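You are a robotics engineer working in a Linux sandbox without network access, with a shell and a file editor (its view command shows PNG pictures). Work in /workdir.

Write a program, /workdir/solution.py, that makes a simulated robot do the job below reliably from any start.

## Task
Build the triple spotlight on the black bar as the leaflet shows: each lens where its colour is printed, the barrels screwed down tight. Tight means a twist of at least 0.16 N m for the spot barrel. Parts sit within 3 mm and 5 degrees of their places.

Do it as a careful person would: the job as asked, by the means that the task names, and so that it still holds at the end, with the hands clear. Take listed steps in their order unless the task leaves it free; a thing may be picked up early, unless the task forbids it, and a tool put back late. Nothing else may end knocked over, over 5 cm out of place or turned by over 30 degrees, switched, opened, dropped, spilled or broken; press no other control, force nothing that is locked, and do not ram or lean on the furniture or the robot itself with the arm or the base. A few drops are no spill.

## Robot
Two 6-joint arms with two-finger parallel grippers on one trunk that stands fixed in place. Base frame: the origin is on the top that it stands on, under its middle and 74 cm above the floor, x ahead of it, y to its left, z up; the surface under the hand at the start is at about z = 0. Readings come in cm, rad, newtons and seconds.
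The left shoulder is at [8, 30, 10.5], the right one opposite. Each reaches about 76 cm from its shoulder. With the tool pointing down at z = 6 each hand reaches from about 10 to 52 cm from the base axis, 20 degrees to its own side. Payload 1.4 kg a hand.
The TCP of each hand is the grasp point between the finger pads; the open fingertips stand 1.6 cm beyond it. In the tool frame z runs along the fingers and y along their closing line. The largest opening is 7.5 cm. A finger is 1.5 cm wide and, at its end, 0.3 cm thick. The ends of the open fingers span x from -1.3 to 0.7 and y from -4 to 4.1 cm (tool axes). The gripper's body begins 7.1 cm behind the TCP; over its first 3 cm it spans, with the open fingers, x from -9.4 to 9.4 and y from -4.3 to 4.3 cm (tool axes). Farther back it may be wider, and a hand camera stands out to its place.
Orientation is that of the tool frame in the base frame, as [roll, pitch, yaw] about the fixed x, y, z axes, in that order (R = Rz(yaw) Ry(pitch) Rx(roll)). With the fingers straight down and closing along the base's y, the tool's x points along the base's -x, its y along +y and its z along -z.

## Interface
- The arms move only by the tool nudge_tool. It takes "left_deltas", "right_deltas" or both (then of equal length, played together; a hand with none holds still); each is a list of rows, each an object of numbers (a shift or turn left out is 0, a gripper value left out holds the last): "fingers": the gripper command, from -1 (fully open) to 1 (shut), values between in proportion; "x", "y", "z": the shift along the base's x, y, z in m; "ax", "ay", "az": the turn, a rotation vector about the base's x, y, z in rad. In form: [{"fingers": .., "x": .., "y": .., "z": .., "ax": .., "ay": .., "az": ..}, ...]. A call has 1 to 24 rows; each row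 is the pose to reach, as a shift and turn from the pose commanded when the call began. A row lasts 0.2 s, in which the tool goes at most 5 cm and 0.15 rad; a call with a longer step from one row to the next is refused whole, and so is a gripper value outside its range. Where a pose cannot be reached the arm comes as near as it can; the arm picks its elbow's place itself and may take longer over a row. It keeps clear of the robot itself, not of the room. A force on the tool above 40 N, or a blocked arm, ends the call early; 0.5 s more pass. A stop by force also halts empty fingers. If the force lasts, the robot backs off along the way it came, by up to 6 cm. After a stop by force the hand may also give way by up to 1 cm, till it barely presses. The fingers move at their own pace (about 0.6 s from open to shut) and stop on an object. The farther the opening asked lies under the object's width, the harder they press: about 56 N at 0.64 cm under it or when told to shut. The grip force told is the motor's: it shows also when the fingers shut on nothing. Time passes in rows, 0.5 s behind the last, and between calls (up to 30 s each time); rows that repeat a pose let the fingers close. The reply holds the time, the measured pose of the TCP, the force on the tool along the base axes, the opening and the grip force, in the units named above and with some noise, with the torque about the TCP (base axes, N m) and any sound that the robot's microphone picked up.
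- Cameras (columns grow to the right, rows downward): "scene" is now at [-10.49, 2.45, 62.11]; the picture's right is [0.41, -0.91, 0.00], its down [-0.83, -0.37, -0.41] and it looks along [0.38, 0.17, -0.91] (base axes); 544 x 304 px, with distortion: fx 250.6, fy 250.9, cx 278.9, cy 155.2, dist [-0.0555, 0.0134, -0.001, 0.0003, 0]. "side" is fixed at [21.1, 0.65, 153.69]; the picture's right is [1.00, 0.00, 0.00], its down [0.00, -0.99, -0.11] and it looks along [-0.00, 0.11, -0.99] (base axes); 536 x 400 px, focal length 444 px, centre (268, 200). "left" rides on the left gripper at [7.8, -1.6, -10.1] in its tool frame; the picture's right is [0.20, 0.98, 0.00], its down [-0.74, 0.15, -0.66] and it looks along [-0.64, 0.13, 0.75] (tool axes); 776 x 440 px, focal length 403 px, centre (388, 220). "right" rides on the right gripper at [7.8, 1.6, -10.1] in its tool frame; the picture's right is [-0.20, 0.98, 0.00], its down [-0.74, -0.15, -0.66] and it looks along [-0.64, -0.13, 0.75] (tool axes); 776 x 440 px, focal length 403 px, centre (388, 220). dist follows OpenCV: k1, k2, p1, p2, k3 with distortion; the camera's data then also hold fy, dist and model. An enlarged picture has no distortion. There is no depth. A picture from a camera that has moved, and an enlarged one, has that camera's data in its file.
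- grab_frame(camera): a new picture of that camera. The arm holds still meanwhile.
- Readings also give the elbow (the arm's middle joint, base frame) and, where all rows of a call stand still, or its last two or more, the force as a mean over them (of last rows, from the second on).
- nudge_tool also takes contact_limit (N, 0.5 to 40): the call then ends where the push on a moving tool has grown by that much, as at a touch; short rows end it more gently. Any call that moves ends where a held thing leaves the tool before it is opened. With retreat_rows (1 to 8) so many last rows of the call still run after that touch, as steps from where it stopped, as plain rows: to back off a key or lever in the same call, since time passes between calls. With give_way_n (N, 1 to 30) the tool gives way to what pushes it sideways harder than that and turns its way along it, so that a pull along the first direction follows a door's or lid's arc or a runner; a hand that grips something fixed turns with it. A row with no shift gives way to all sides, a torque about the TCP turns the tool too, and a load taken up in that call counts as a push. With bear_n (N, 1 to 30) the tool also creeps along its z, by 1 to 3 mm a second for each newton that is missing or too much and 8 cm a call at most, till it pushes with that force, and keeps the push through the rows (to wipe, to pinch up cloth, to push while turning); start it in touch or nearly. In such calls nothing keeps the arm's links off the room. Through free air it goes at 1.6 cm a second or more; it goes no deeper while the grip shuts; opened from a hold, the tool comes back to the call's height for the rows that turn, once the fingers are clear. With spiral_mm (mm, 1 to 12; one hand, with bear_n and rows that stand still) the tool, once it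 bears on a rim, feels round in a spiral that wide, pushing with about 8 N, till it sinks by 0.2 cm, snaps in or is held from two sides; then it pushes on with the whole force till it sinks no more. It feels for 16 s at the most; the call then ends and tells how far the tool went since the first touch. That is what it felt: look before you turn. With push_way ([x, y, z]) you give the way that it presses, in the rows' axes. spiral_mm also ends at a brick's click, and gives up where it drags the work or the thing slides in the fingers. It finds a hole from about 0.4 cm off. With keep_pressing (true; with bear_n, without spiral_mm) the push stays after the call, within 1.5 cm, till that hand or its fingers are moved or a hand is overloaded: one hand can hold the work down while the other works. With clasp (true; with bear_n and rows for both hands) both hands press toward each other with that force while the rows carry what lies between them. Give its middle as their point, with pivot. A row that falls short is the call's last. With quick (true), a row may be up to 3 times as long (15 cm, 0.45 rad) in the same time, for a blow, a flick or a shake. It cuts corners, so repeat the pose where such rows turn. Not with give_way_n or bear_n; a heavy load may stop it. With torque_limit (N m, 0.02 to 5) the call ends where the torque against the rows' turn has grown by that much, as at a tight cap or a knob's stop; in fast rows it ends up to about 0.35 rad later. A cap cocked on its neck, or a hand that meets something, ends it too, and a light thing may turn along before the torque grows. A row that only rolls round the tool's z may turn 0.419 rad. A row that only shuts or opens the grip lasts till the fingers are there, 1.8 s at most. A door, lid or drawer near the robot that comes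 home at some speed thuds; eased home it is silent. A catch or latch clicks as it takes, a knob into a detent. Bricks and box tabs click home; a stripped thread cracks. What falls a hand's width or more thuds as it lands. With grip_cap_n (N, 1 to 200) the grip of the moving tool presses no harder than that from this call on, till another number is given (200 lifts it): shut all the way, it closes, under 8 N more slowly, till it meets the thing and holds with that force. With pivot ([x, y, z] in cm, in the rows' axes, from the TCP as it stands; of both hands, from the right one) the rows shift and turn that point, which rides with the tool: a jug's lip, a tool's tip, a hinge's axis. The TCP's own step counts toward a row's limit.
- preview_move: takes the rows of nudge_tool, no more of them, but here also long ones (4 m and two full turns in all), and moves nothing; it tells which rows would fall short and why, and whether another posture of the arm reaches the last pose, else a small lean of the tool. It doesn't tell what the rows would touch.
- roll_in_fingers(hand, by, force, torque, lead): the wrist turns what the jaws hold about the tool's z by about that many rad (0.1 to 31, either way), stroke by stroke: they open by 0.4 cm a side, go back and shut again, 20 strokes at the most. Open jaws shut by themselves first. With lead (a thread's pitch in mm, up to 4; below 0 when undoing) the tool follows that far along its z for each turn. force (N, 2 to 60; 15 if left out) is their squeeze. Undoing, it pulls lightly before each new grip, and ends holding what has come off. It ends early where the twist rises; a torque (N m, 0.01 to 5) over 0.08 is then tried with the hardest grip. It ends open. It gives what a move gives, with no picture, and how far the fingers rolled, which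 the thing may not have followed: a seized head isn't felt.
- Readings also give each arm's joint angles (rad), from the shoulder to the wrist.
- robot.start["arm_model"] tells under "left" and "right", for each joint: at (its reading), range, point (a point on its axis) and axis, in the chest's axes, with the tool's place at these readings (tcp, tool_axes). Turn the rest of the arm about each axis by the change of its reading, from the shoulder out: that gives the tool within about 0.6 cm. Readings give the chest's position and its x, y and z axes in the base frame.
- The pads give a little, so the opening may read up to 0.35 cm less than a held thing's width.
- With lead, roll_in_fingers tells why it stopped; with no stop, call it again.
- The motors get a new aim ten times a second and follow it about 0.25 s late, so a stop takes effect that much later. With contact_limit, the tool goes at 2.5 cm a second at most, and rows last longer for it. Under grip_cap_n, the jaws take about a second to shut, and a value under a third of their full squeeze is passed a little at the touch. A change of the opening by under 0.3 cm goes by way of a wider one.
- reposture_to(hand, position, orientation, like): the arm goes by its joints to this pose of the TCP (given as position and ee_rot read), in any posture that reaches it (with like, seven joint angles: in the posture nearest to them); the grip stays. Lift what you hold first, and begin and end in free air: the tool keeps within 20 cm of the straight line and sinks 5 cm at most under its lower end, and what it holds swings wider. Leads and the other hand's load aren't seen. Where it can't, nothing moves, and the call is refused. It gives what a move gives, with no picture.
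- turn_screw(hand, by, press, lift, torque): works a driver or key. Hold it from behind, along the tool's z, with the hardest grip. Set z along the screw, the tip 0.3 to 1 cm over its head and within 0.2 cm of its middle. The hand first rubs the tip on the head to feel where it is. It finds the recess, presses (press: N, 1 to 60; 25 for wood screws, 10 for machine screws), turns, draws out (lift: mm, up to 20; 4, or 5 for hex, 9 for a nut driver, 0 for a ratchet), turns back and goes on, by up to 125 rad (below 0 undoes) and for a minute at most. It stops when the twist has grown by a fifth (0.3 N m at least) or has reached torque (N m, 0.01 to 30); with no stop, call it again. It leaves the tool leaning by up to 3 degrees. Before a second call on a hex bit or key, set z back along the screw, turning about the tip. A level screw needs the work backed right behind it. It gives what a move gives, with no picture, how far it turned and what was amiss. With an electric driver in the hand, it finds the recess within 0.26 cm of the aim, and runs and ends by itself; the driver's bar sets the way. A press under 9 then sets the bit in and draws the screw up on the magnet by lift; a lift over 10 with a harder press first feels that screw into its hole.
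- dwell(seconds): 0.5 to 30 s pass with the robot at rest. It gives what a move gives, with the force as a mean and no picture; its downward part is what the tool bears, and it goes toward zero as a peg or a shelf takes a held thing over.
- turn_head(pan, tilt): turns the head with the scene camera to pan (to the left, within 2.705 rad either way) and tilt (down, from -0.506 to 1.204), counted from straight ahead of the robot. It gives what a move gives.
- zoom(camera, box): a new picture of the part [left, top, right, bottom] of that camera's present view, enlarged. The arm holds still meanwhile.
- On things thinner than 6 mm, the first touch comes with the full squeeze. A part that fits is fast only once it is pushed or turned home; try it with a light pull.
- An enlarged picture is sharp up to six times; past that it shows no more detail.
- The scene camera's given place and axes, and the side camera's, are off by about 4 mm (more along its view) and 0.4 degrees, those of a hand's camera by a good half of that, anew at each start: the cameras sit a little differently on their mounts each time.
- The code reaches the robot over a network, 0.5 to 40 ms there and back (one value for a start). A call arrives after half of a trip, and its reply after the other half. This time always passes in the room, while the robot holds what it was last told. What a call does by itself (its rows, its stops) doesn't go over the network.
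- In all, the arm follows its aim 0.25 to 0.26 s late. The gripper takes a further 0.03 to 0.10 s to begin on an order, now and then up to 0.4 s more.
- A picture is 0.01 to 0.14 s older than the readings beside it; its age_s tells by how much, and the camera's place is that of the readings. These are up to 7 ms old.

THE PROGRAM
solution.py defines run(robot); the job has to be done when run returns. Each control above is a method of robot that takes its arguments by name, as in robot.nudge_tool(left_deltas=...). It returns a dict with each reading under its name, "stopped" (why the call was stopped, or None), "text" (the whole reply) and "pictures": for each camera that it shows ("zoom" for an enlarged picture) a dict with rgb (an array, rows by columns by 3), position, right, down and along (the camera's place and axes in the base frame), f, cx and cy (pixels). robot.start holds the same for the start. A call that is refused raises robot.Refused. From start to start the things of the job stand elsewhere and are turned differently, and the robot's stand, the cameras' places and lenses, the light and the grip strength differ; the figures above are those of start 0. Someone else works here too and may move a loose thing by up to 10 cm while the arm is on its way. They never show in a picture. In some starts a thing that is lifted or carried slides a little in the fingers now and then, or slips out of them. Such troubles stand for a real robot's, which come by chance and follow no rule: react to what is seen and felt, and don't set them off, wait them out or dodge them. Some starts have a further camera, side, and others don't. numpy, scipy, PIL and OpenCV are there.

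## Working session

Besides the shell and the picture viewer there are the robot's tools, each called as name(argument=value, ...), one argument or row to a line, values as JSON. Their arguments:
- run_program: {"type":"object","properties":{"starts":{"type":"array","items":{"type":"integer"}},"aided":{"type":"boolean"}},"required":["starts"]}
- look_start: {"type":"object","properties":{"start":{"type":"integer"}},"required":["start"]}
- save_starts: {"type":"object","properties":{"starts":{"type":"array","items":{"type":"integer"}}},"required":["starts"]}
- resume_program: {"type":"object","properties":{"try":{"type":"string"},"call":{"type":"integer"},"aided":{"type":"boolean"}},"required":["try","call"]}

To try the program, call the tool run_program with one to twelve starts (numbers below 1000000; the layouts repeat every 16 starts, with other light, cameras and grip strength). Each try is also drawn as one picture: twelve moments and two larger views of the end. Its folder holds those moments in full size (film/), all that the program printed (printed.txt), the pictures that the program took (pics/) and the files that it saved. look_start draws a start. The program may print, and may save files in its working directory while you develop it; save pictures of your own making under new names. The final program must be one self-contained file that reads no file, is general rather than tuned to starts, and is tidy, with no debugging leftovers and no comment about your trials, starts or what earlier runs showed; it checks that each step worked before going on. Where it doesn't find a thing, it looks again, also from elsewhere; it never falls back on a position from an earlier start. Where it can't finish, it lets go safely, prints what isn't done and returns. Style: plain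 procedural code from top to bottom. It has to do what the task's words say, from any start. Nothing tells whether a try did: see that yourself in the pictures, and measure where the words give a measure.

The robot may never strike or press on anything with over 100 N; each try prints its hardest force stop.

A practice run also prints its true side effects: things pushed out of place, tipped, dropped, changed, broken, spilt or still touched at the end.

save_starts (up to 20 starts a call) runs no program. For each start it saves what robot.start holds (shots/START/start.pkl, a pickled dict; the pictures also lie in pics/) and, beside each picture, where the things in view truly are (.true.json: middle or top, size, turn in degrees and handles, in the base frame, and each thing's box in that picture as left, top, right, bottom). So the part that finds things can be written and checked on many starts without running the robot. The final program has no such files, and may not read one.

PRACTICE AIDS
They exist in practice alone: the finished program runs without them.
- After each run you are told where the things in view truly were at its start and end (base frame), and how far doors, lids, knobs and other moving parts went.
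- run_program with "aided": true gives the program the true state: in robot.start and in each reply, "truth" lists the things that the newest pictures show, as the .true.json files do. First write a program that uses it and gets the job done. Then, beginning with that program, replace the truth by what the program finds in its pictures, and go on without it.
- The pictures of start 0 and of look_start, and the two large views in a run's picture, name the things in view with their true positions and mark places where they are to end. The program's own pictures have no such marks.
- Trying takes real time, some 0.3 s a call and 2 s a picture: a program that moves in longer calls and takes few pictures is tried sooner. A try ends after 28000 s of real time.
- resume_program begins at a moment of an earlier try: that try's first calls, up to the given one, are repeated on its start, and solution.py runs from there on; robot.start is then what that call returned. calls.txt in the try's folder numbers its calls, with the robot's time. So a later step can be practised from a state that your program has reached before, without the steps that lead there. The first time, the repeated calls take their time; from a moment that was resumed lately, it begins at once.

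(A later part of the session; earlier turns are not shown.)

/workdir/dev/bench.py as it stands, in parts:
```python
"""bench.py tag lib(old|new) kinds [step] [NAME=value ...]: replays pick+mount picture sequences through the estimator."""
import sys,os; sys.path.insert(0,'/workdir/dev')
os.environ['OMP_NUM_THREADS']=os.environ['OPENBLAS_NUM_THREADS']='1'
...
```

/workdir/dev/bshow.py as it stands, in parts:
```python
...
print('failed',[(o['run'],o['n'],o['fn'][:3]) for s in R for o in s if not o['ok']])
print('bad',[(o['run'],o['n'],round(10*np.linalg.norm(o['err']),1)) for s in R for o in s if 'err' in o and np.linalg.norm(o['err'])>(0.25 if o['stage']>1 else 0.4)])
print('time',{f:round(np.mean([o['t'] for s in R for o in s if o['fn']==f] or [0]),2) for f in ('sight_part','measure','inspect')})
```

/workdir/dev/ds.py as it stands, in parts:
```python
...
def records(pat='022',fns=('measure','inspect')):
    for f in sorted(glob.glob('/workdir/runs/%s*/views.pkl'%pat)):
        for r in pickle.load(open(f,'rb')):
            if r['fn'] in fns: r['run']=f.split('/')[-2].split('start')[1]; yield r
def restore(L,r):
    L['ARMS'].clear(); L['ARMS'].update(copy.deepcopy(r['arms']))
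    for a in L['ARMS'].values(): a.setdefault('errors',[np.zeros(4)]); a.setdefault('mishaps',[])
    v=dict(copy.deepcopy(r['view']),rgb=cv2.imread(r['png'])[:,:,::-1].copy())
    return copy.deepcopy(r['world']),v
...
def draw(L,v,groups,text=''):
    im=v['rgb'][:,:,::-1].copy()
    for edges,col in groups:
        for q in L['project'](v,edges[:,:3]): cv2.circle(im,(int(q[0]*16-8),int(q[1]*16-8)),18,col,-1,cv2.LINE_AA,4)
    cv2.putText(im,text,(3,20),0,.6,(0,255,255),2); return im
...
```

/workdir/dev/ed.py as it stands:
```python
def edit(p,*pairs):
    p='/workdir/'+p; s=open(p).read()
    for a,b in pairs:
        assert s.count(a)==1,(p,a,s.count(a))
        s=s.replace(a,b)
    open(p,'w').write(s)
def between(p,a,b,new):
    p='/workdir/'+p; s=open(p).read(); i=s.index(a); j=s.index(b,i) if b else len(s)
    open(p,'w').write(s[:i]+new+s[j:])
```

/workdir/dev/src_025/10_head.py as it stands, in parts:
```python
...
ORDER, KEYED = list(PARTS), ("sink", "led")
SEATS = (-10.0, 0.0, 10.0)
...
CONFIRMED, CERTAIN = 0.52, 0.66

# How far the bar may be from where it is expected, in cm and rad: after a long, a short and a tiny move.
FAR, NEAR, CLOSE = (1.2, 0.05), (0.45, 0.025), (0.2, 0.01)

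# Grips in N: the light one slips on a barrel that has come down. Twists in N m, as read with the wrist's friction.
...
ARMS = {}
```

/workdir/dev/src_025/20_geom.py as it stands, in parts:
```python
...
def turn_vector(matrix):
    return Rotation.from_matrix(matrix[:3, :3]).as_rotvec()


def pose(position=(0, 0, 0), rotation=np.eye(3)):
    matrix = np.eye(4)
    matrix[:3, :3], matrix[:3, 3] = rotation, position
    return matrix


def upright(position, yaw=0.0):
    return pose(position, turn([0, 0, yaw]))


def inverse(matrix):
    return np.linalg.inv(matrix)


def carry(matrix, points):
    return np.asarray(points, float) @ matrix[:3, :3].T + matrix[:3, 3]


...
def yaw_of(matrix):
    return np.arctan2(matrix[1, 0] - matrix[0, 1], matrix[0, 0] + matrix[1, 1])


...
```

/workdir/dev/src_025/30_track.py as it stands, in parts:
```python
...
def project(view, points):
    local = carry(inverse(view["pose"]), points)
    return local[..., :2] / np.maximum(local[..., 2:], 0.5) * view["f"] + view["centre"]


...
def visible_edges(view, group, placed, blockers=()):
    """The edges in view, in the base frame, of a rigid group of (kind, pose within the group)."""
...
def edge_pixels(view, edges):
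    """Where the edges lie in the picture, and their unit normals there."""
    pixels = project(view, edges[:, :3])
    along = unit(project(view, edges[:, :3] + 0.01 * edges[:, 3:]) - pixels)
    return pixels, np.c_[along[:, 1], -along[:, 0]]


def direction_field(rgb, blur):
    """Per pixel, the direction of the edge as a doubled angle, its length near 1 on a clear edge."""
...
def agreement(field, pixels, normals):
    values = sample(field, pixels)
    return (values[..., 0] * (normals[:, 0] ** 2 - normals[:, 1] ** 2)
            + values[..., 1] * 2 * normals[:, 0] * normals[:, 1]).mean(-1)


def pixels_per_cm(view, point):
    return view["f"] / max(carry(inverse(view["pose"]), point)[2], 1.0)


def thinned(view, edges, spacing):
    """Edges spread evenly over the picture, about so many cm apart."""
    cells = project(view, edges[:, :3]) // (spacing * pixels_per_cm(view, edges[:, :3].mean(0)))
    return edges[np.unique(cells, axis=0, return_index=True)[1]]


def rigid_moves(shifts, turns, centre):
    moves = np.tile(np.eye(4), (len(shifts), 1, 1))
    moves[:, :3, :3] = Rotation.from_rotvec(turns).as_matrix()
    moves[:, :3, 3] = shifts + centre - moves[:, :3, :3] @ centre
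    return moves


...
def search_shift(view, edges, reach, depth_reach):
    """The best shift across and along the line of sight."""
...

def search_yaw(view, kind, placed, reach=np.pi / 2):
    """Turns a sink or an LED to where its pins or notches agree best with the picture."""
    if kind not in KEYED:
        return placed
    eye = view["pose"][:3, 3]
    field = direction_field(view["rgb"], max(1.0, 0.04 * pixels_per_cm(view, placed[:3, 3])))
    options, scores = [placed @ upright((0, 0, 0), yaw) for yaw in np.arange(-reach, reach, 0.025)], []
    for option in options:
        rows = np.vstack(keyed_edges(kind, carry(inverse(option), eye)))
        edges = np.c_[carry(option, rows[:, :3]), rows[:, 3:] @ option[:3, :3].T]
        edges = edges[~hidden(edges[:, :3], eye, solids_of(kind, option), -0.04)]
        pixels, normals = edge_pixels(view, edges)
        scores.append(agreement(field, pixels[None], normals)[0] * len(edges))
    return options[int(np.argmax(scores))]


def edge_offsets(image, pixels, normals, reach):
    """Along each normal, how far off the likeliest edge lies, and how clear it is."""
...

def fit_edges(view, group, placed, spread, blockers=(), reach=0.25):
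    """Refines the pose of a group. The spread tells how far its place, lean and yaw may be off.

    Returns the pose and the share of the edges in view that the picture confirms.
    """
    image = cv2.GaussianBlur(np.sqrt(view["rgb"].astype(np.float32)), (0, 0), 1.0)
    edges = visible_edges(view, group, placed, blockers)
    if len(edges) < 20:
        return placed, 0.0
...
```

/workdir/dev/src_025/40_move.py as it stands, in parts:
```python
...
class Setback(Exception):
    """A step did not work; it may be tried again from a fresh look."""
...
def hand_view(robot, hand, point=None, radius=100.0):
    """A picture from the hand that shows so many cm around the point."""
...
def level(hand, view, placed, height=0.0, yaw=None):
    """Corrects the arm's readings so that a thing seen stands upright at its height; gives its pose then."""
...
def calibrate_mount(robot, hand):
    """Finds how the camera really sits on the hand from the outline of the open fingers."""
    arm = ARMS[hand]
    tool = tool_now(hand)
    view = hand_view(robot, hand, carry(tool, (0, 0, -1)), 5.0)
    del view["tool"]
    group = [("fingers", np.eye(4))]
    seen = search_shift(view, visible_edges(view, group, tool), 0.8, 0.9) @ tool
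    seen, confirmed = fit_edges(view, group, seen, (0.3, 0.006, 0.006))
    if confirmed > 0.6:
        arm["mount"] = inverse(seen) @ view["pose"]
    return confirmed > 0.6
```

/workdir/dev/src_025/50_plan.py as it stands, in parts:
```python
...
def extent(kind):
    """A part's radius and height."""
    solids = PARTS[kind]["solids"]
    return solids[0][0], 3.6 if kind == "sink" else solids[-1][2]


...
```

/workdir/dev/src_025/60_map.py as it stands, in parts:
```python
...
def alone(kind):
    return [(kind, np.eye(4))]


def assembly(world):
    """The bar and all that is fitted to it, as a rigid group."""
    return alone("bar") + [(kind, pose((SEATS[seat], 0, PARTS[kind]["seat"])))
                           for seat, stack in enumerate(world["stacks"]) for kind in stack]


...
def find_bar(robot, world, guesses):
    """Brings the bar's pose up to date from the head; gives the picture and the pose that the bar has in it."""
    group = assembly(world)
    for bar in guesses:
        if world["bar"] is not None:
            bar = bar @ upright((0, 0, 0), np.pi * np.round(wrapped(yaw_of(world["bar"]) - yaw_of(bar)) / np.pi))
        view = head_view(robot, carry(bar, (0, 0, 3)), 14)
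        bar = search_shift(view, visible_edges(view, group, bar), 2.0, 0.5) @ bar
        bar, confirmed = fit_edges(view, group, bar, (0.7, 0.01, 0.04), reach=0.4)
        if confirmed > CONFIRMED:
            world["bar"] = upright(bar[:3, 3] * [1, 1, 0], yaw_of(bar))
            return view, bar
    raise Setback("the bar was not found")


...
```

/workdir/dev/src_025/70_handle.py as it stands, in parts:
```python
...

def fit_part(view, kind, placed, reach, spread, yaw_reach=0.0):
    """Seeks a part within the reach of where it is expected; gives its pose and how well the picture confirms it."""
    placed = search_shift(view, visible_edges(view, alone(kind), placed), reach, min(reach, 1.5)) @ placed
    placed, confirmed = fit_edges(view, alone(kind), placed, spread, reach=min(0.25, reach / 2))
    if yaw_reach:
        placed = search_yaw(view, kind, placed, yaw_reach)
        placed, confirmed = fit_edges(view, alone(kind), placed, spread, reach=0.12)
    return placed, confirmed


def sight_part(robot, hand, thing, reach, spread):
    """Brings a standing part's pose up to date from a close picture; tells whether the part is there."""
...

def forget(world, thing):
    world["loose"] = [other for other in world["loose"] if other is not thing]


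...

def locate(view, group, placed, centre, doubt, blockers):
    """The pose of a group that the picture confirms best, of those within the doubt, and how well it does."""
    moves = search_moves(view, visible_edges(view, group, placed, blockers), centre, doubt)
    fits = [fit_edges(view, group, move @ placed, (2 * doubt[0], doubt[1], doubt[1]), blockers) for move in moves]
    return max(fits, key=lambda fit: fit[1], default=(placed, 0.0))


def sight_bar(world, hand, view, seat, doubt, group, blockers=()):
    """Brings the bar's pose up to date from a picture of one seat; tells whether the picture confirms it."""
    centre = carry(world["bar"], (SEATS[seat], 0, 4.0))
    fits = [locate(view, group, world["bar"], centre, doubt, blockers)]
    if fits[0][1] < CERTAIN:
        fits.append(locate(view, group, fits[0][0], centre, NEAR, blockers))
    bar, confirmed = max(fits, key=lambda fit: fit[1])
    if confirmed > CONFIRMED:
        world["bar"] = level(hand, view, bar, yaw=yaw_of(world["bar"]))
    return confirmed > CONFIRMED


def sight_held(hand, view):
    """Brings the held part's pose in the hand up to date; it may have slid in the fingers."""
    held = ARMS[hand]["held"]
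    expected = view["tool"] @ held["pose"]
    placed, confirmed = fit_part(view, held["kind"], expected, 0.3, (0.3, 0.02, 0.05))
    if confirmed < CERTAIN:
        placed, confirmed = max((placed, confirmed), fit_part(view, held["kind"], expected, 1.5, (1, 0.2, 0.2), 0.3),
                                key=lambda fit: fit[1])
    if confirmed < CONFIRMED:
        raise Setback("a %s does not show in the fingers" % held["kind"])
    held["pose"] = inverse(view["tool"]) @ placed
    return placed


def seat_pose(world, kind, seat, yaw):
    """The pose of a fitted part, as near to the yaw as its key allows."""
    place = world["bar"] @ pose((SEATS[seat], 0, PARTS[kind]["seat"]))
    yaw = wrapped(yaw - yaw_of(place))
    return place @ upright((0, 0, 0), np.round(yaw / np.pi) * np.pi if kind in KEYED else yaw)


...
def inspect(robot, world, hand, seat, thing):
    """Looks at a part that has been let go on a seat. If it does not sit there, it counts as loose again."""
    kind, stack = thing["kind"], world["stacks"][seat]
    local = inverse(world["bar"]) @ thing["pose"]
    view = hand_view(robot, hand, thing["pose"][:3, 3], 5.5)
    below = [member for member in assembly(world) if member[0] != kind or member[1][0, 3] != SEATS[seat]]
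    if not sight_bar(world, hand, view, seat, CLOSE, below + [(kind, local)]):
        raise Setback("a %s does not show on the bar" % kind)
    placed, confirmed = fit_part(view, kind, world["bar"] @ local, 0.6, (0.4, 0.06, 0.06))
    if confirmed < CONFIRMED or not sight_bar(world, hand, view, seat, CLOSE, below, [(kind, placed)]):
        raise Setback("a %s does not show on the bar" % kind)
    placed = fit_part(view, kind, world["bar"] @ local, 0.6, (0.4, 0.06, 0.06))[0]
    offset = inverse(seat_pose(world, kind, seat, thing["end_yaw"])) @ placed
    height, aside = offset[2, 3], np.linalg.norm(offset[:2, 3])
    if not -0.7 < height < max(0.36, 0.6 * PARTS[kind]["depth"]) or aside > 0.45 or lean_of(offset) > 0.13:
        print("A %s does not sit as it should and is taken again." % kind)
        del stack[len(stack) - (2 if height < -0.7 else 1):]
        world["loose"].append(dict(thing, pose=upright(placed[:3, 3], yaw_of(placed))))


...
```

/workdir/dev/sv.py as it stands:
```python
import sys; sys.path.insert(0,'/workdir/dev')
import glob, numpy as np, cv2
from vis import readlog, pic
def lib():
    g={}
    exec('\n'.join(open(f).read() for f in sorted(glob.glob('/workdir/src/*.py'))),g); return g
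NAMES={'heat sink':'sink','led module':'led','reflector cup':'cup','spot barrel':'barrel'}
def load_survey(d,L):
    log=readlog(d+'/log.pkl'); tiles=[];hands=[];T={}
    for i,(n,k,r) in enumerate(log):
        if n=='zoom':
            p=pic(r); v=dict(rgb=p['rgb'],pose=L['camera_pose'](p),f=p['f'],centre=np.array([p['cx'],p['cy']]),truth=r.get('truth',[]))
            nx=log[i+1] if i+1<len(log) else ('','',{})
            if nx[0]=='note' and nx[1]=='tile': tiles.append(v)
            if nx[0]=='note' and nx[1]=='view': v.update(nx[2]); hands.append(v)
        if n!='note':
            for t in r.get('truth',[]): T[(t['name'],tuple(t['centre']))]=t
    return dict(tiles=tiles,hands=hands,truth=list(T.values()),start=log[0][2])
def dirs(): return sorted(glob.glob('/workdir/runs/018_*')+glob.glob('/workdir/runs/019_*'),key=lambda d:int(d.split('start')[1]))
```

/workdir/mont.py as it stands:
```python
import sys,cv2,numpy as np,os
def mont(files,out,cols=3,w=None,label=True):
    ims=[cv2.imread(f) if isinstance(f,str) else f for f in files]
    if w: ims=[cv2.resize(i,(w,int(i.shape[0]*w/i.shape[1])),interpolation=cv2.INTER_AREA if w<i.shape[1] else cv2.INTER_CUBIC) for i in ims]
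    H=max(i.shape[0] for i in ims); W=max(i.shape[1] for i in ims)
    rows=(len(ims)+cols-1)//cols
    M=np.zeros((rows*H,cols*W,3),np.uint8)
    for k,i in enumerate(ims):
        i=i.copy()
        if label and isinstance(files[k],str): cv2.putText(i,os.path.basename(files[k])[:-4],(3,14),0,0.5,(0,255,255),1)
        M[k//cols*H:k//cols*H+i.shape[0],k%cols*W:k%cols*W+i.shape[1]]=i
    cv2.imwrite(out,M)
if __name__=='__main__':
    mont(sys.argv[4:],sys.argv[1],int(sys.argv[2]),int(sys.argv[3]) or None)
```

```bash
cd /workdir/dev; cat > /tmp/e.py <<'E'
import sys; sys.path.insert(0,'/workdir/dev')
from ed import *
between('src/30_track.py','def rigid_moves(','def search_yaw(','''def rigid_moves(values, centre):
    """The matrices for rows of six values: a shift, and a turn about the centre."""
    moves = np.tile(np.eye(4), (len(values), 1, 1))
    moves[:, :3, :3] = Rotation.from_rotvec(values[:, 3:]).as_matrix()
    moves[:, :3, 3] = values[:, :3] + centre - moves[:, :3, :3] @ centre
    return moves


def agreements(view, edges, moves, blur):
    """For many small rigid moves, how well the edges then agree with the picture."""
    edges = edges[::len(edges) // 200 + 1]
    field = direction_field(view["rgb"], max(1.0, blur * pixels_per_cm(view, edges[:, :3].mean(0))))
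    normals = edge_pixels(view, edges)[1]
    scores = []
    for some in np.array_split(moves, len(moves) // 2000 + 1):
        points = edges[:, :3] @ some[:, :3, :3].transpose(0, 2, 1) + some[:, None, :3, 3]
        scores.append(agreement(field, project(view, points), normals))
    return np.concatenate(scores)


def search_moves(view, edges, centre, spread):
    """A few likely moves, from a scatter that is narrowed stage by stage."""
    if len(edges) < 20:
        return []
    scatter = np.random.default_rng(0).normal
    tries = scatter(size=(int(25000 * spread[0]), 6)) * spread
    for blur in np.geomspace(max(spread[0] / 5, 0.08), 0.06, 2 + int(3 * spread[0])):
        scores = agreements(view, thinned(view, edges, 2 * blur), rigid_moves(tries, centre), blur)
        best = tries[np.argsort(SEARCH_ODDS * ((tries / spread) ** 2).sum(1) - scores)[:200]]
        steps = scatter(size=(6000, 6)) * blur * np.minimum(2 * spread / spread[0], np.repeat((1, 0.12), 3))
        tries = np.vstack([best, np.repeat(best, 30, axis=0) + steps])
    kept = []
    for option in best:
        if len(kept) < 4 and all(np.linalg.norm((option - other) * np.repeat((1, 8), 3)) > 0.5 for other in kept):
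            kept.append(option)
    return rigid_moves(np.array(kept), centre)


''')
between('src/30_track.py','def fit_edges(',None,'''def fit_edges(view, group, placed, expected, centre, spread, blockers=()):
    """Refines the pose of a group. The spread tells how far it may be shifted from the expected one, and turned.

    Returns the pose and its merit: the share of the edges in view that the picture confirms, less for an unlikely pose.
    """
    image = cv2.GaussianBlur(np.sqrt(view["rgb"].astype(np.float32)), (0, 0), 1.0)
    scale, change = pixels_per_cm(view, centre), placed @ inverse(expected)
    moved = np.r_[carry(change, centre) - centre, turn_vector(change)]
    for window in np.maximum(np.geomspace(WINDOW, 0.04, 8) * scale, 2.0):
        edges = visible_edges(view, group, placed, blockers)
        if len(edges) < 20:
            return placed, 0.0
        pixels, normals = edge_pixels(view, edges)
        offsets, clarity = edge_offsets(image, pixels, normals, window)
        local = carry(inverse(view["pose"]), edges[:, :3])
        pull = np.c_[normals, -(normals * local[:, :2]).sum(1) / local[:, 2]] * view["f"] / local[:, 2:]
        pull = pull @ view["pose"][:3, :3].T
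        jacobian = np.c_[pull, np.cross(edges[:, :3] - centre - moved[:3], pull)]
        step, noise = np.zeros(6), NOISE * max(1.0, 0.025 * scale)
        for softness in (0.8, 0.5, 0.35, 0.3, 0.3):
            weights = clarity / (1 + ((offsets - jacobian @ step) / (softness * window)) ** 2) ** 2 / noise ** 2
            step = np.linalg.solve(jacobian.T @ (jacobian * weights[:, None]) + np.diag(spread ** -2.0),
                                   jacobian.T @ (weights * offsets) - moved / spread ** 2)
        moved += step
        placed = rigid_moves(moved[None], centre)[0] @ expected
    confirmed = np.mean((clarity > 0.25) & (np.abs(offsets - jacobian @ step) < max(1.3, 0.04 * scale)))
    return placed, confirmed - ODDS * np.sum((moved / spread) ** 2)


def best_of(*fits):
    return max(fits, key=lambda fit: fit[1])


def locate(view, group, expected, centre, doubt, blockers=()):
    """The best pose of a group, and its merit. The doubt is that of its centre's place, of its lean and of its yaw."""
    spread = np.repeat(doubt, (3, 2, 1))
    moves = search_moves(view, visible_edges(view, group, expected, blockers), centre, spread)
    return best_of(*[fit_edges(view, group, move @ expected, expected, centre, spread, blockers)
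                     for move in [np.eye(4), *moves]])


def fit_part(view, kind, expected, doubt, yaw_reach=0.0):
    """The same for one part, whose yaw may be off by as much as the given reach."""
    centre = carry(expected, (0, 0, 0.6 * extent(kind)[1]))
    placed, merit = locate(view, alone(kind), expected, centre, doubt)
    if kind not in KEYED or not yaw_reach:
        return placed, merit
    placed = search_yaw(view, kind, placed, yaw_reach)
    expected = expected @ upright((0, 0, 0), yaw_of(inverse(expected) @ placed))
    return fit_edges(view, alone(kind), placed, expected, centre, np.repeat((*doubt[:2], 0.1), (3, 2, 1)))


''')
edit('src/10_head.py',('''# How far the bar may be from where it is expected, in cm and rad: after a long, a short and a tiny move.
FAR, NEAR, CLOSE = (1.2, 0.05), (0.45, 0.025), (0.2, 0.01)
''','''# The doubt about a thing's place, lean and yaw as a hand sees it: after a long, a short and a tiny move.
FAR, NEAR, CLOSE = (1.2, 0.05, 0.05), (0.45, 0.025, 0.025), (0.2, 0.01, 0.01)
PICKING = (FAR, (0.6, 0.04, 0.05), (0.25, 0.015, 0.03))
HELD, SLID = (0.15, 0.015, 0.03), (0.8, 0.15, 0.1)
NOISE, ODDS, SEARCH_ODDS, WINDOW = 2.5, 0.004, 0.002, 0.2
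'''))
edit('src/40_move.py',('''    group = [("fingers", np.eye(4))]
    seen = search_shift(view, visible_edges(view, group, tool), 0.8, 0.9) @ tool
    seen, confirmed = fit_edges(view, group, seen, (0.3, 0.006, 0.006))
    if confirmed > 0.6:
        arm["mount"] = inverse(seen) @ view["pose"]
    return confirmed > 0.6
''','''    seen, merit = locate(view, alone("fingers"), tool, tool[:3, 3], (0.4, 0.008, 0.008))
    if merit > 0.6:
        arm["mount"] = inverse(seen) @ view["pose"]
    return merit > 0.6
'''))
edit('src/60_map.py',('''        bar = search_shift(view, visible_edges(view, group, bar), 2.0, 0.5) @ bar
        bar, confirmed = fit_edges(view, group, bar, (0.7, 0.01, 0.04), reach=0.4)
        if confirmed > CONFIRMED:
''','''        bar, merit = locate(view, group, bar, carry(bar, (0, 0, 3)), (1.0, 0.01, 0.04))
        if merit > CONFIRMED:
'''))
between('src/70_handle.py','def fit_part(','def forget(','''def sight_part(robot, hand, thing, doubt):
    """Brings a standing part's pose up to date from a close picture; tells whether the part is there."""
    radius, height = extent(thing["kind"])
    view = hand_view(robot, hand, carry(thing["pose"], (0, 0, 0.6 * height)), radius + 0.25 * height + 2.2 * doubt[0])
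    placed, merit = fit_part(view, thing["kind"], thing["pose"], doubt, np.pi / 2)
    if merit > CONFIRMED:
        thing["pose"] = level(hand, view, placed, thing["pose"][2, 3])
    return merit > CONFIRMED


''')
between('src/70_handle.py','def locate(','def seat_pose(','''def sight_bar(world, hand, view, seat, doubt, group, blockers=()):
    """Brings the bar's pose up to date from a picture of one seat; tells whether the picture confirms it."""
    centre = carry(world["bar"], (SEATS[seat], 0, 4.0))
    bar, merit = locate(view, group, world["bar"], centre, doubt, blockers)
    if merit < CERTAIN and doubt != NEAR:
        bar, merit = best_of((bar, merit), locate(view, group, bar if doubt == FAR else world["bar"], centre, NEAR, blockers))
    if merit > CONFIRMED:
        world["bar"] = level(hand, view, bar, yaw=yaw_of(world["bar"]))
    return merit > CONFIRMED


def sight_held(hand, view):
    """Brings the held part's pose in the hand up to date; it may have slid in the fingers."""
    held = ARMS[hand]["held"]
    expected = view["tool"] @ held["pose"]
    placed, merit = fit_part(view, held["kind"], expected, HELD)
    if merit < CERTAIN:
        placed, merit = best_of((placed, merit), fit_part(view, held["kind"], expected, SLID, 0.3))
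    if merit < CONFIRMED:
        raise Setback("a %s does not show in the fingers" % held["kind"])
    held["pose"] = inverse(view["tool"]) @ placed
    return placed


''')
edit('src/70_handle.py',('fit_part(view, kind, world["bar"] @ local, 0.6, (0.4, 0.06, 0.06))\n','fit_part(view, kind, world["bar"] @ local, (0.3, 0.05, 0.05))\n'),
('fit_part(view, kind, world["bar"] @ local, 0.6, (0.4, 0.06, 0.06))[0]','fit_part(view, kind, world["bar"] @ local, (0.3, 0.05, 0.05))[0]'))
E
python3 /tmp/e.py; sed -i "s/round(10\*np.linalg.norm(o\['err'\]),1)) for/round(10*float(np.linalg.norm(o['err'])),1)) for/; s/>(0.25 if o\['stage'\]>1 else 0.4)/>(0.35 if o['stage']>1 else 0.5)/" bshow.py; timeout 580 python3 bench.py n1 new cup,lens,barrel 1
```

```text
cup    pick0 [0.3 0.6 1.3] [1.9 4.  5.8] pick1 [0.1 0.2 0.3] [0.3 1.  2.3] | far [1.  2.  3.1] | close xy [0.7 1.5 2.5] z [0.9 2.  3. ] lean [0.5 1.2 3.2] | insp [0.6 1.4 2.4] [0.9 2.1 2.7]
lens   pick0 [0.4 0.8 1.2] [1.8 3.1 9.9] pick1 [0.1 0.1 0.2] [0.3 0.7 1.9] | far [1.1 2.4 3.2] | close xy [0.8 1.7 2.4] z [0.8 1.9 3.3] lean [0.6 1.6 5.9] | insp [0.9 1.4 1.9] [0.9 1.7 1.9]
barrel pick0 [0.3 0.5 0.9] [1.8 3.3 4.3] pick1 [0.1 0.2 0.3] [0.5 1.  1.6] | far [1.4 3.  4.4] | close xy [1.  2.4 5.2] z [0.7 2.2 4.5] lean [0.4 0.9 2. ] | insp  
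failed [('66', 441, 'ins'), ('66', 449, 'sig'), ('66', 451, 'sig'), ('66', 453, 'sig'), ('66', 455, 'sig'), ('66', 473, 'sig'), ('66', 475, 'sig'), ('66', 477, 'sig'), ('66', 481, 'mea')]
bad [('64', 700, 3.5), ('64', 702, 3.7), ('68', 551, 3.6), ('71', 834, 5.2), ('71', 913, 4.2), ('71', 915, 4.5), ('71', 917, 4.6), ('71', 919, 5.3), ('71', 922, 5.0), ('71', 924, 5.0), ('71', 926, 4.7), ('71', 928, 4.9), ('71', 930, 4.2), ('73', 682, 5.3), ('73', 684, 5.0)]
time {'sight_part': np.float64(0.27), 'measure': np.float64(0.71), 'inspect': np.float64(1.32)}
n1 114 sequences 392s
```

```bash
cd /workdir/dev; DRAW=1 ONLY="66:441 71:919 73:682 64:700" python3 bench.py t new all >/dev/null; python3 bshow.py t all | grep -v sight | cut -c1-150; python3 ../mont.py /tmp/m.png 3 520 /tmp/b_66_441.jpg /tmp/b_66_436.jpg /tmp/b_71_913.jpg /tmp/b_71_919.jpg /tmp/b_73_682.jpg /tmp/b_64_700.jpg
```

```text
64 692 lens measu 0 True  bias [-0.5 -2.4 -0.8 -7.7] err [-1.7 -0.9 -2.5] lean -0.2 z 3.3
64 694 lens measu 1 True  bias [-0.6 -2.5 -1.1 -7. ] err [-1.1 -0.1 -1.5] lean -0.6 z 1.8
64 696 lens measu 2 True  bias [-0.5 -2.6 -0.6 -7.4] err [-0.1 -0.3 -1.3] lean -0.2 z 0.6
64 698 lens measu 2 True  bias [ 0.5 -2.5 -1.2 -8.6] err [-1.2 -1.1 -2.4] lean 0.1 z 0.8
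64 700 lens measu 2 True  bias [ 0.5 -2.6 -1.2 -8.6] err [-1.3 -1.  -3.1] lean -0.6 z 1.2
64 702 lens measu 2 True  bias [ 0.6 -2.6 -1.2 -8.4] err [-1.5 -0.5 -3.3] lean -0.7 z 1.0
64 704 lens measu 2 True  bias [ 0.6 -2.6 -1.2 -8.4] err [-0.5 -0.5 -2.9] lean -0.7 z 0.4
64 706 lens measu 2 True  bias [ 0.6 -2.5 -1.2 -8.3] err [-0.5 -1.1 -2.5] lean -0.4 z 0.3
64 709 lens measu 2 True  bias [ 0.4 -2.5 -0.9 -6.1] err [-0.3 -1.7 -2.1] lean -0.7 z 0.2
64 713 lens inspe 3 True  bias [-0.8 -2.3 -1.4 -5.1] err [-0.4  0.2 -0.1] lean -1.0 z 0.2
66 425 lens measu 0 True  bias [-0.6  1.9 -0.3 -6.8] err [-0.3  0.1  0.2] lean -0.4 z 4.0
66 427 lens measu 1 True  bias [-0.4  1.8  0.1 -7. ] err [ 0.3  0.5 -0.6] lean -0.3 z 1.6
66 429 lens measu 2 True  bias [-0.1  2.2 -0.  -6.5] err [ 1.2 -0.4  0.2] lean -0.4 z 0.9
66 431 lens measu 2 True  bias [-0.3  2.4 -0.1 -7. ] err [ 0.7 -0.4  0.3] lean -0.5 z 0.0
66 433 lens measu 2 True  bias [-0.5  2.4 -0.2 -7.4] err [-0.3  0.3  0.5] lean -0.7 z 0.0
66 435 lens measu 2 True  bias [ 0.   2.9 -0.3 -7.2] err [ 0.3 -0.3  0.9] lean -0.1 z 0.0
66 437 lens measu 2 True  bias [ 0.   2.9 -0.3 -6.1] err [-1.5  0.5  1.8] lean -0.3 z 0.0
66 441 lens inspe 3 False a lens does not show on the bar bias [ 0.   2.9 -0.3 -6.1]
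71 898 barrel measu 0 True  bias [-0.2  6.8  2.3 -5.5] err [-0.  -0.2  2.2] lean -0.3 z 10.1
71 901 barrel measu 1 True  bias [-0.   7.2  2.3 -6.2] err [-0.1  0.9  2.4] lean 0.3 z 7.2
71 903 barrel measu 2 True  bias [-0.1  7.5  2.2 -6.4] err [-0.9  0.6  3.1] lean -0.6 z 6.7
71 905 barrel measu 2 True  bias [-0.   7.4  2.2 -6.2] err [-0.7  0.9  2.8] lean -0.1 z 6.9
71 907 barrel measu 2 True  bias [-0.1  7.5  2.2 -6.3] err [-0.7  1.4  2.2] lean 0.3 z 5.1
71 909 barrel measu 2 True  bias [-0.7  7.9  2.4 -7.9] err [-0.1  0.8  1.4] lean -0.1 z 3.2
71 911 barrel measu 2 True  bias [-0.5  8.7  2.3 -6.9] err [-2.8  0.8  0.2] lean 0.3 z 1.5
71 913 barrel measu 2 True  bias [-0.3  7.5  3.3 -5.5] err [0.8 3.6 2.1] lean -1.3 z 2.0
71 915 barrel measu 2 True  bias [-0.3  7.4  3.5 -5.7] err [0.4 3.7 2.6] lean -0.9 z 1.6
71 917 barrel measu 2 True  bias [-0.2  7.4  3.5 -5.5] err [0.9 4.  2.2] lean -0.4 z 1.9
71 919 barrel measu 2 True  bias [-0.2  7.4  3.6 -5.4] err [1.2 4.2 3. ] lean 0.6 z 1.0
71 922 barrel measu 2 True  bias [ 0.4  5.3  3.3 -6.7] err [2.1 3.3 3.1] lean 1.0 z 1.4
71 924 barrel measu 2 True  bias [ 0.4  5.3  3.3 -7. ] err [1.9 3.6 2.8] lean 1.6 z 1.4
71 926 barrel measu 2 True  bias [-0.1  6.9  3.5 -5.2] err [1.2 4.1 1.9] lean 0.3 z 1.6
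71 928 barrel measu 2 True  bias [-0.1  7.   3.5 -5.3] err [1.  4.1 2.6] lean -0.8 z 1.2
71 930 barrel measu 2 True  bias [-0.2  7.   3.5 -5.5] err [1.2 3.4 2.3] lean 0.4 z 0.9
73 680 barrel measu 0 True  bias [ 0.7 -0.9  0.8 -0.2] err [-1.8  0.6  0.2] lean -0.3 z 10.6
73 682 barrel measu 1 True  bias [-0.9 -2.3  0.  -4.1] err [ 1.1 -2.2 -4.7] lean 1.0 z 7.9
73 684 barrel measu 2 True  bias [-0.8 -2.6  0.  -4.2] err [ 1.3 -1.7 -4.5] lean -0.8 z 7.6
73 686 barrel measu 2 True  bias [-0.7 -2.5  0.1 -2.9] err [ 1.3 -1.5 -2.7] lean -1.8 z 5.8
73 688 barrel measu 2 True  bias [-0.3 -2.3  0.4 -0.9] err [ 1.  -0.3 -1.9] lean -0.4 z 3.5
73 690 barrel measu 2 True  bias [-0.3 -2.2  0.5 -0.5] err [ 1.6  0.2 -1. ] lean 0.7 z 1.7
73 692 barrel measu 2 True  bias [-0.3 -2.2  0.6 -0.3] err [ 0.6 -0.8 -1.4] lean 0.7 z 1.6
73 694 barrel measu 2 True  bias [-0.2 -2.3  0.6 -0. ] err [ 0.6 -0.3 -1.2] lean 0.9 z 0.5[ WARN:0@0.006] global loadsave.cpp:275 findDecoder imread_('/tmp/b_66_436.jpg'): can't open/read file: check file path/integrity
Traceback (most recent call last):
  File "/workdir/dev/../mont.py", line 14, in <module>
    mont(sys.argv[4:],sys.argv[1],int(sys.argv[2]),int(sys.argv[3]) or None)
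    ~~~~^^^^^^^^^^^^^^^^^^^^^^^^^^^^^^^^^^^^^^^^^^^^^^^^^^^^^^^^^^^^^^^^^^^^
  File "/workdir/dev/../mont.py", line 4, in mont
    if w: ims=[cv2.resize(i,(w,int(i.shape[0]*w/i.shape[1])),interpolation=cv2.INTER_AREA if w<i.shape[1] else cv2.INTER_CUBIC) for i in ims]
                                   ^^^^^^^
AttributeError: 'NoneType' object has no attribute 'shape'
```

View /tmp/m.png

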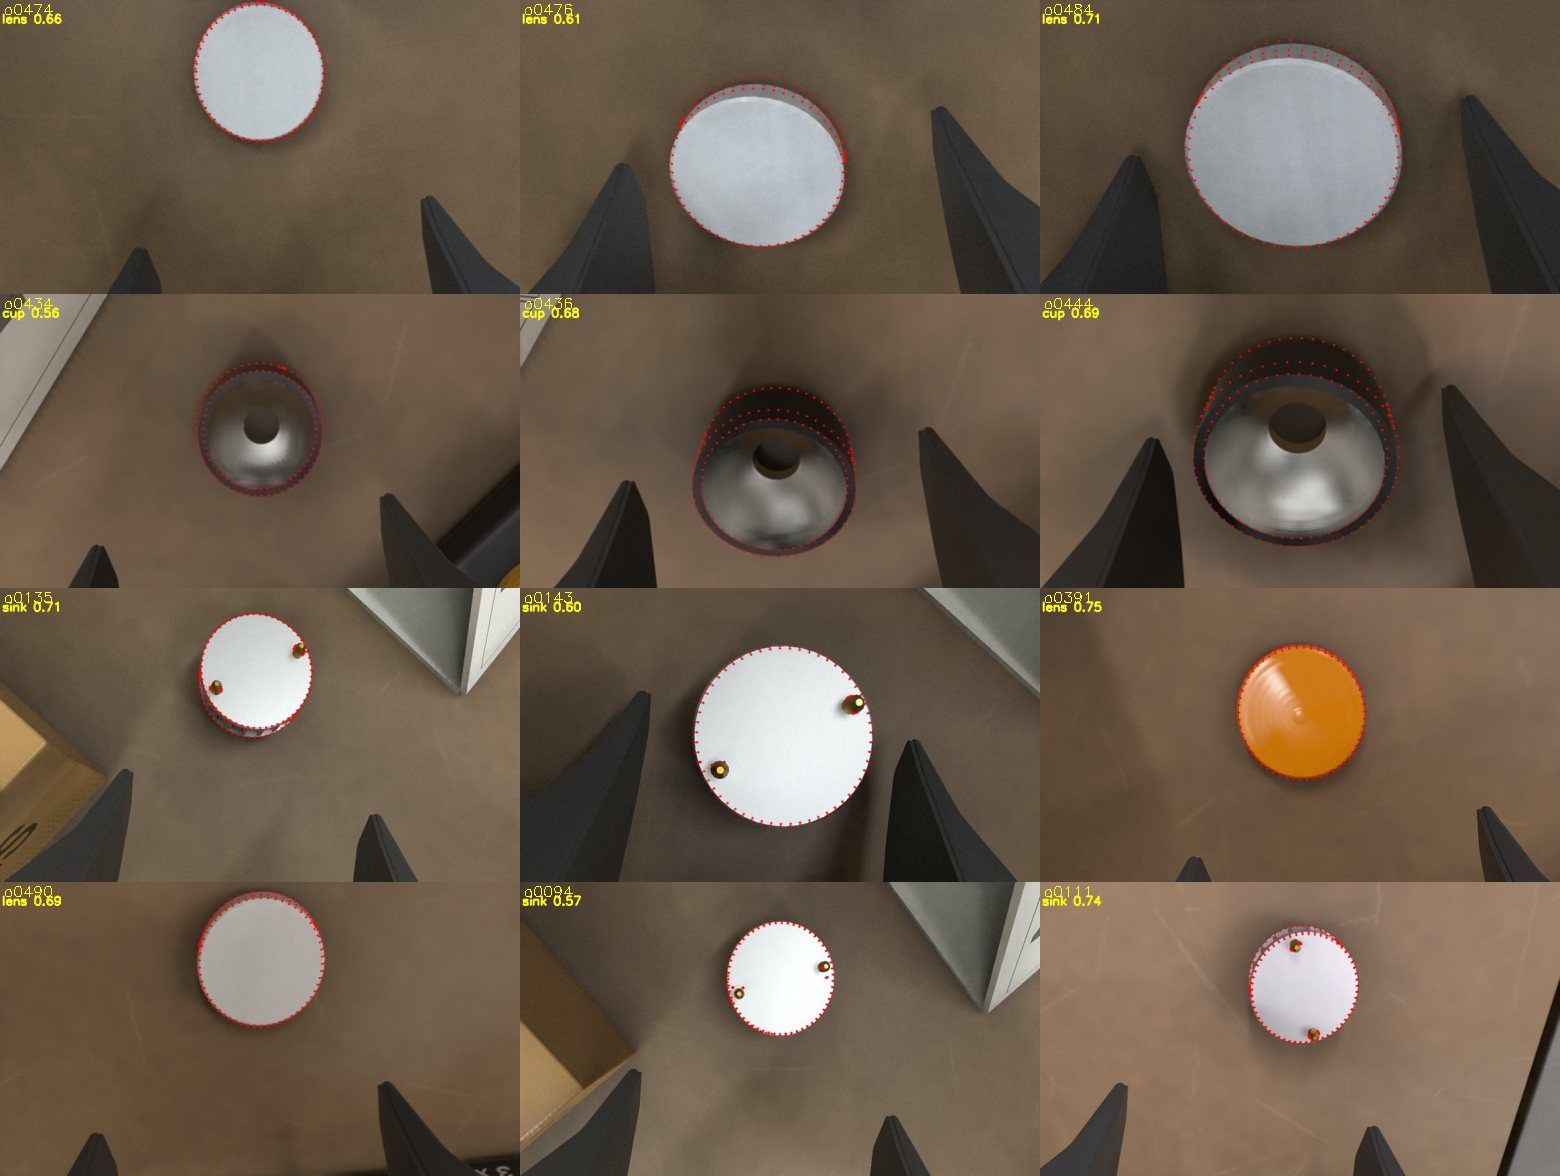

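```bash
cd /workdir/dev; python3 ../mont.py /tmp/m.png 2 776 /tmp/b_66_441.jpg /tmp/b_66_437.jpg /tmp/b_71_909.jpg /tmp/b_71_917.jpg /tmp/b_73_682.jpg /tmp/b_64_700.jpg
```

```text
(no output)
```

View /tmp/m.png

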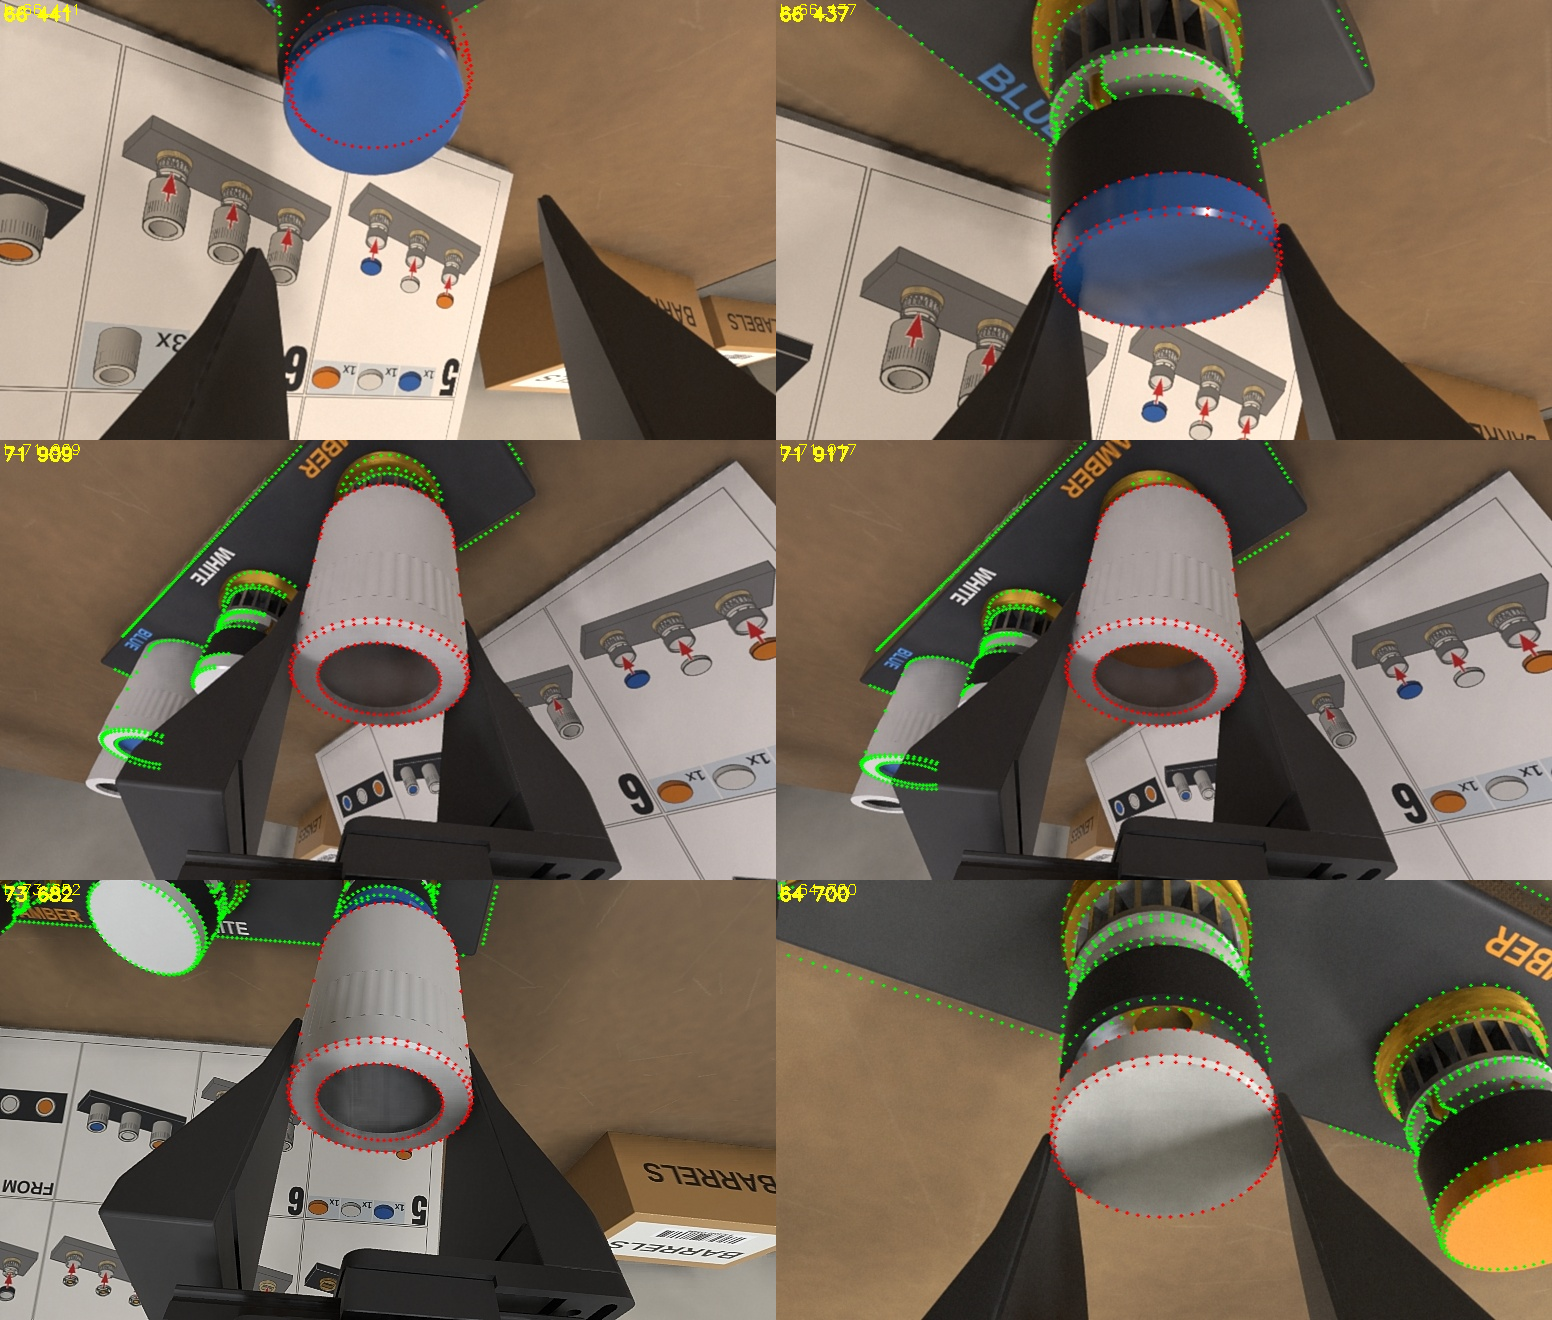

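```bash
cd /workdir/dev; cat > /tmp/a.py <<'E'
import sys; sys.path.insert(0,'/workdir/dev')
from ds import *
np.set_printoptions(precision=2,suppress=True,linewidth=200)
L=lib(); globals().update(L)
r=[r for r in records('024_start71',('measure',)) if r['n']==909][0]
w,v=restore(L,r); h=r['hand']
P=sight_held(h,v); bl=[('barrel',P)]
c=carry(w['bar'],(SEATS[r['args']['seat']],0,4))
ims=[]
for g,name in ((assembly(w),'all'),(alone('bar'),'bar')):
    b,m=locate(v,g,w['bar'],c,(0.45,0.025,0.025),bl+[(k,w['bar']@l) for k,l in assembly(w)[1:]] if name=='bar' else bl)
    print(name,m,(inverse(b)@P)[:3,3],np.degrees(turn_vector(inverse(b)@P)))
    vv=dict(v,rgb=cv2.resize((255*(v['rgb']/255.)**0.6).astype(np.uint8),None,fx=2,fy=2,interpolation=cv2.INTER_CUBIC),f=v['f']*2,centre=v['centre']*2)
    ims.append(draw(L,vv,[(visible_edges(v,assembly(w),b,bl),(0,255,0))],name)[:720,100:1200])
print([ (t['name'],t['centre'],t['tilt']) for t in r['truth'] if t['centre'][2]>1.5])
cv2.imwrite('/tmp/m.png',np.vstack(ims))
E
python3 /tmp/a.py
```

```text
all 0.6673061606112625 [9.92 0.04 5.64] [  -0.89    1.54 -173.12]
bar 0.8137119590270887 [10.16  0.17  6.12] [  -0.09   -0.5  -173.23]
[('ceiling bar', [36.9, -1.4, 1.7], 0), ('heat sink', [34.3, -11.0, 4.2], 0), ('led module', [34.4, -11.0, 5.8], 0), ('reflector cup', [39.5, 8.2, 7.1], 0), ('amber lens', [39.5, 8.3, 8.4], 0), ('heat sink', [36.9, -1.3, 4.2], 0), ('led module', [39.5, 8.2, 5.8], 0), ('reflector cup', [37.0, -1.3, 7.1], 0), ('white lens', [37.0, -1.3, 8.4], 0), ('heat sink', [39.5, 8.2, 4.2], 0), ('led module', [37.0, -1.3, 5.8], 0), ('reflector cup', [34.4, -11.1, 7.1], 0), ('blue lens', [34.3, -11.1, 8.4], 0), ('spot barrel', [39.6, 8.3, 9.1], 1), ('spot barrel', [33.2, -30.1, 3.5], 0), ('spot barrel', [34.3, -11.0, 5.9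], 0)]
```

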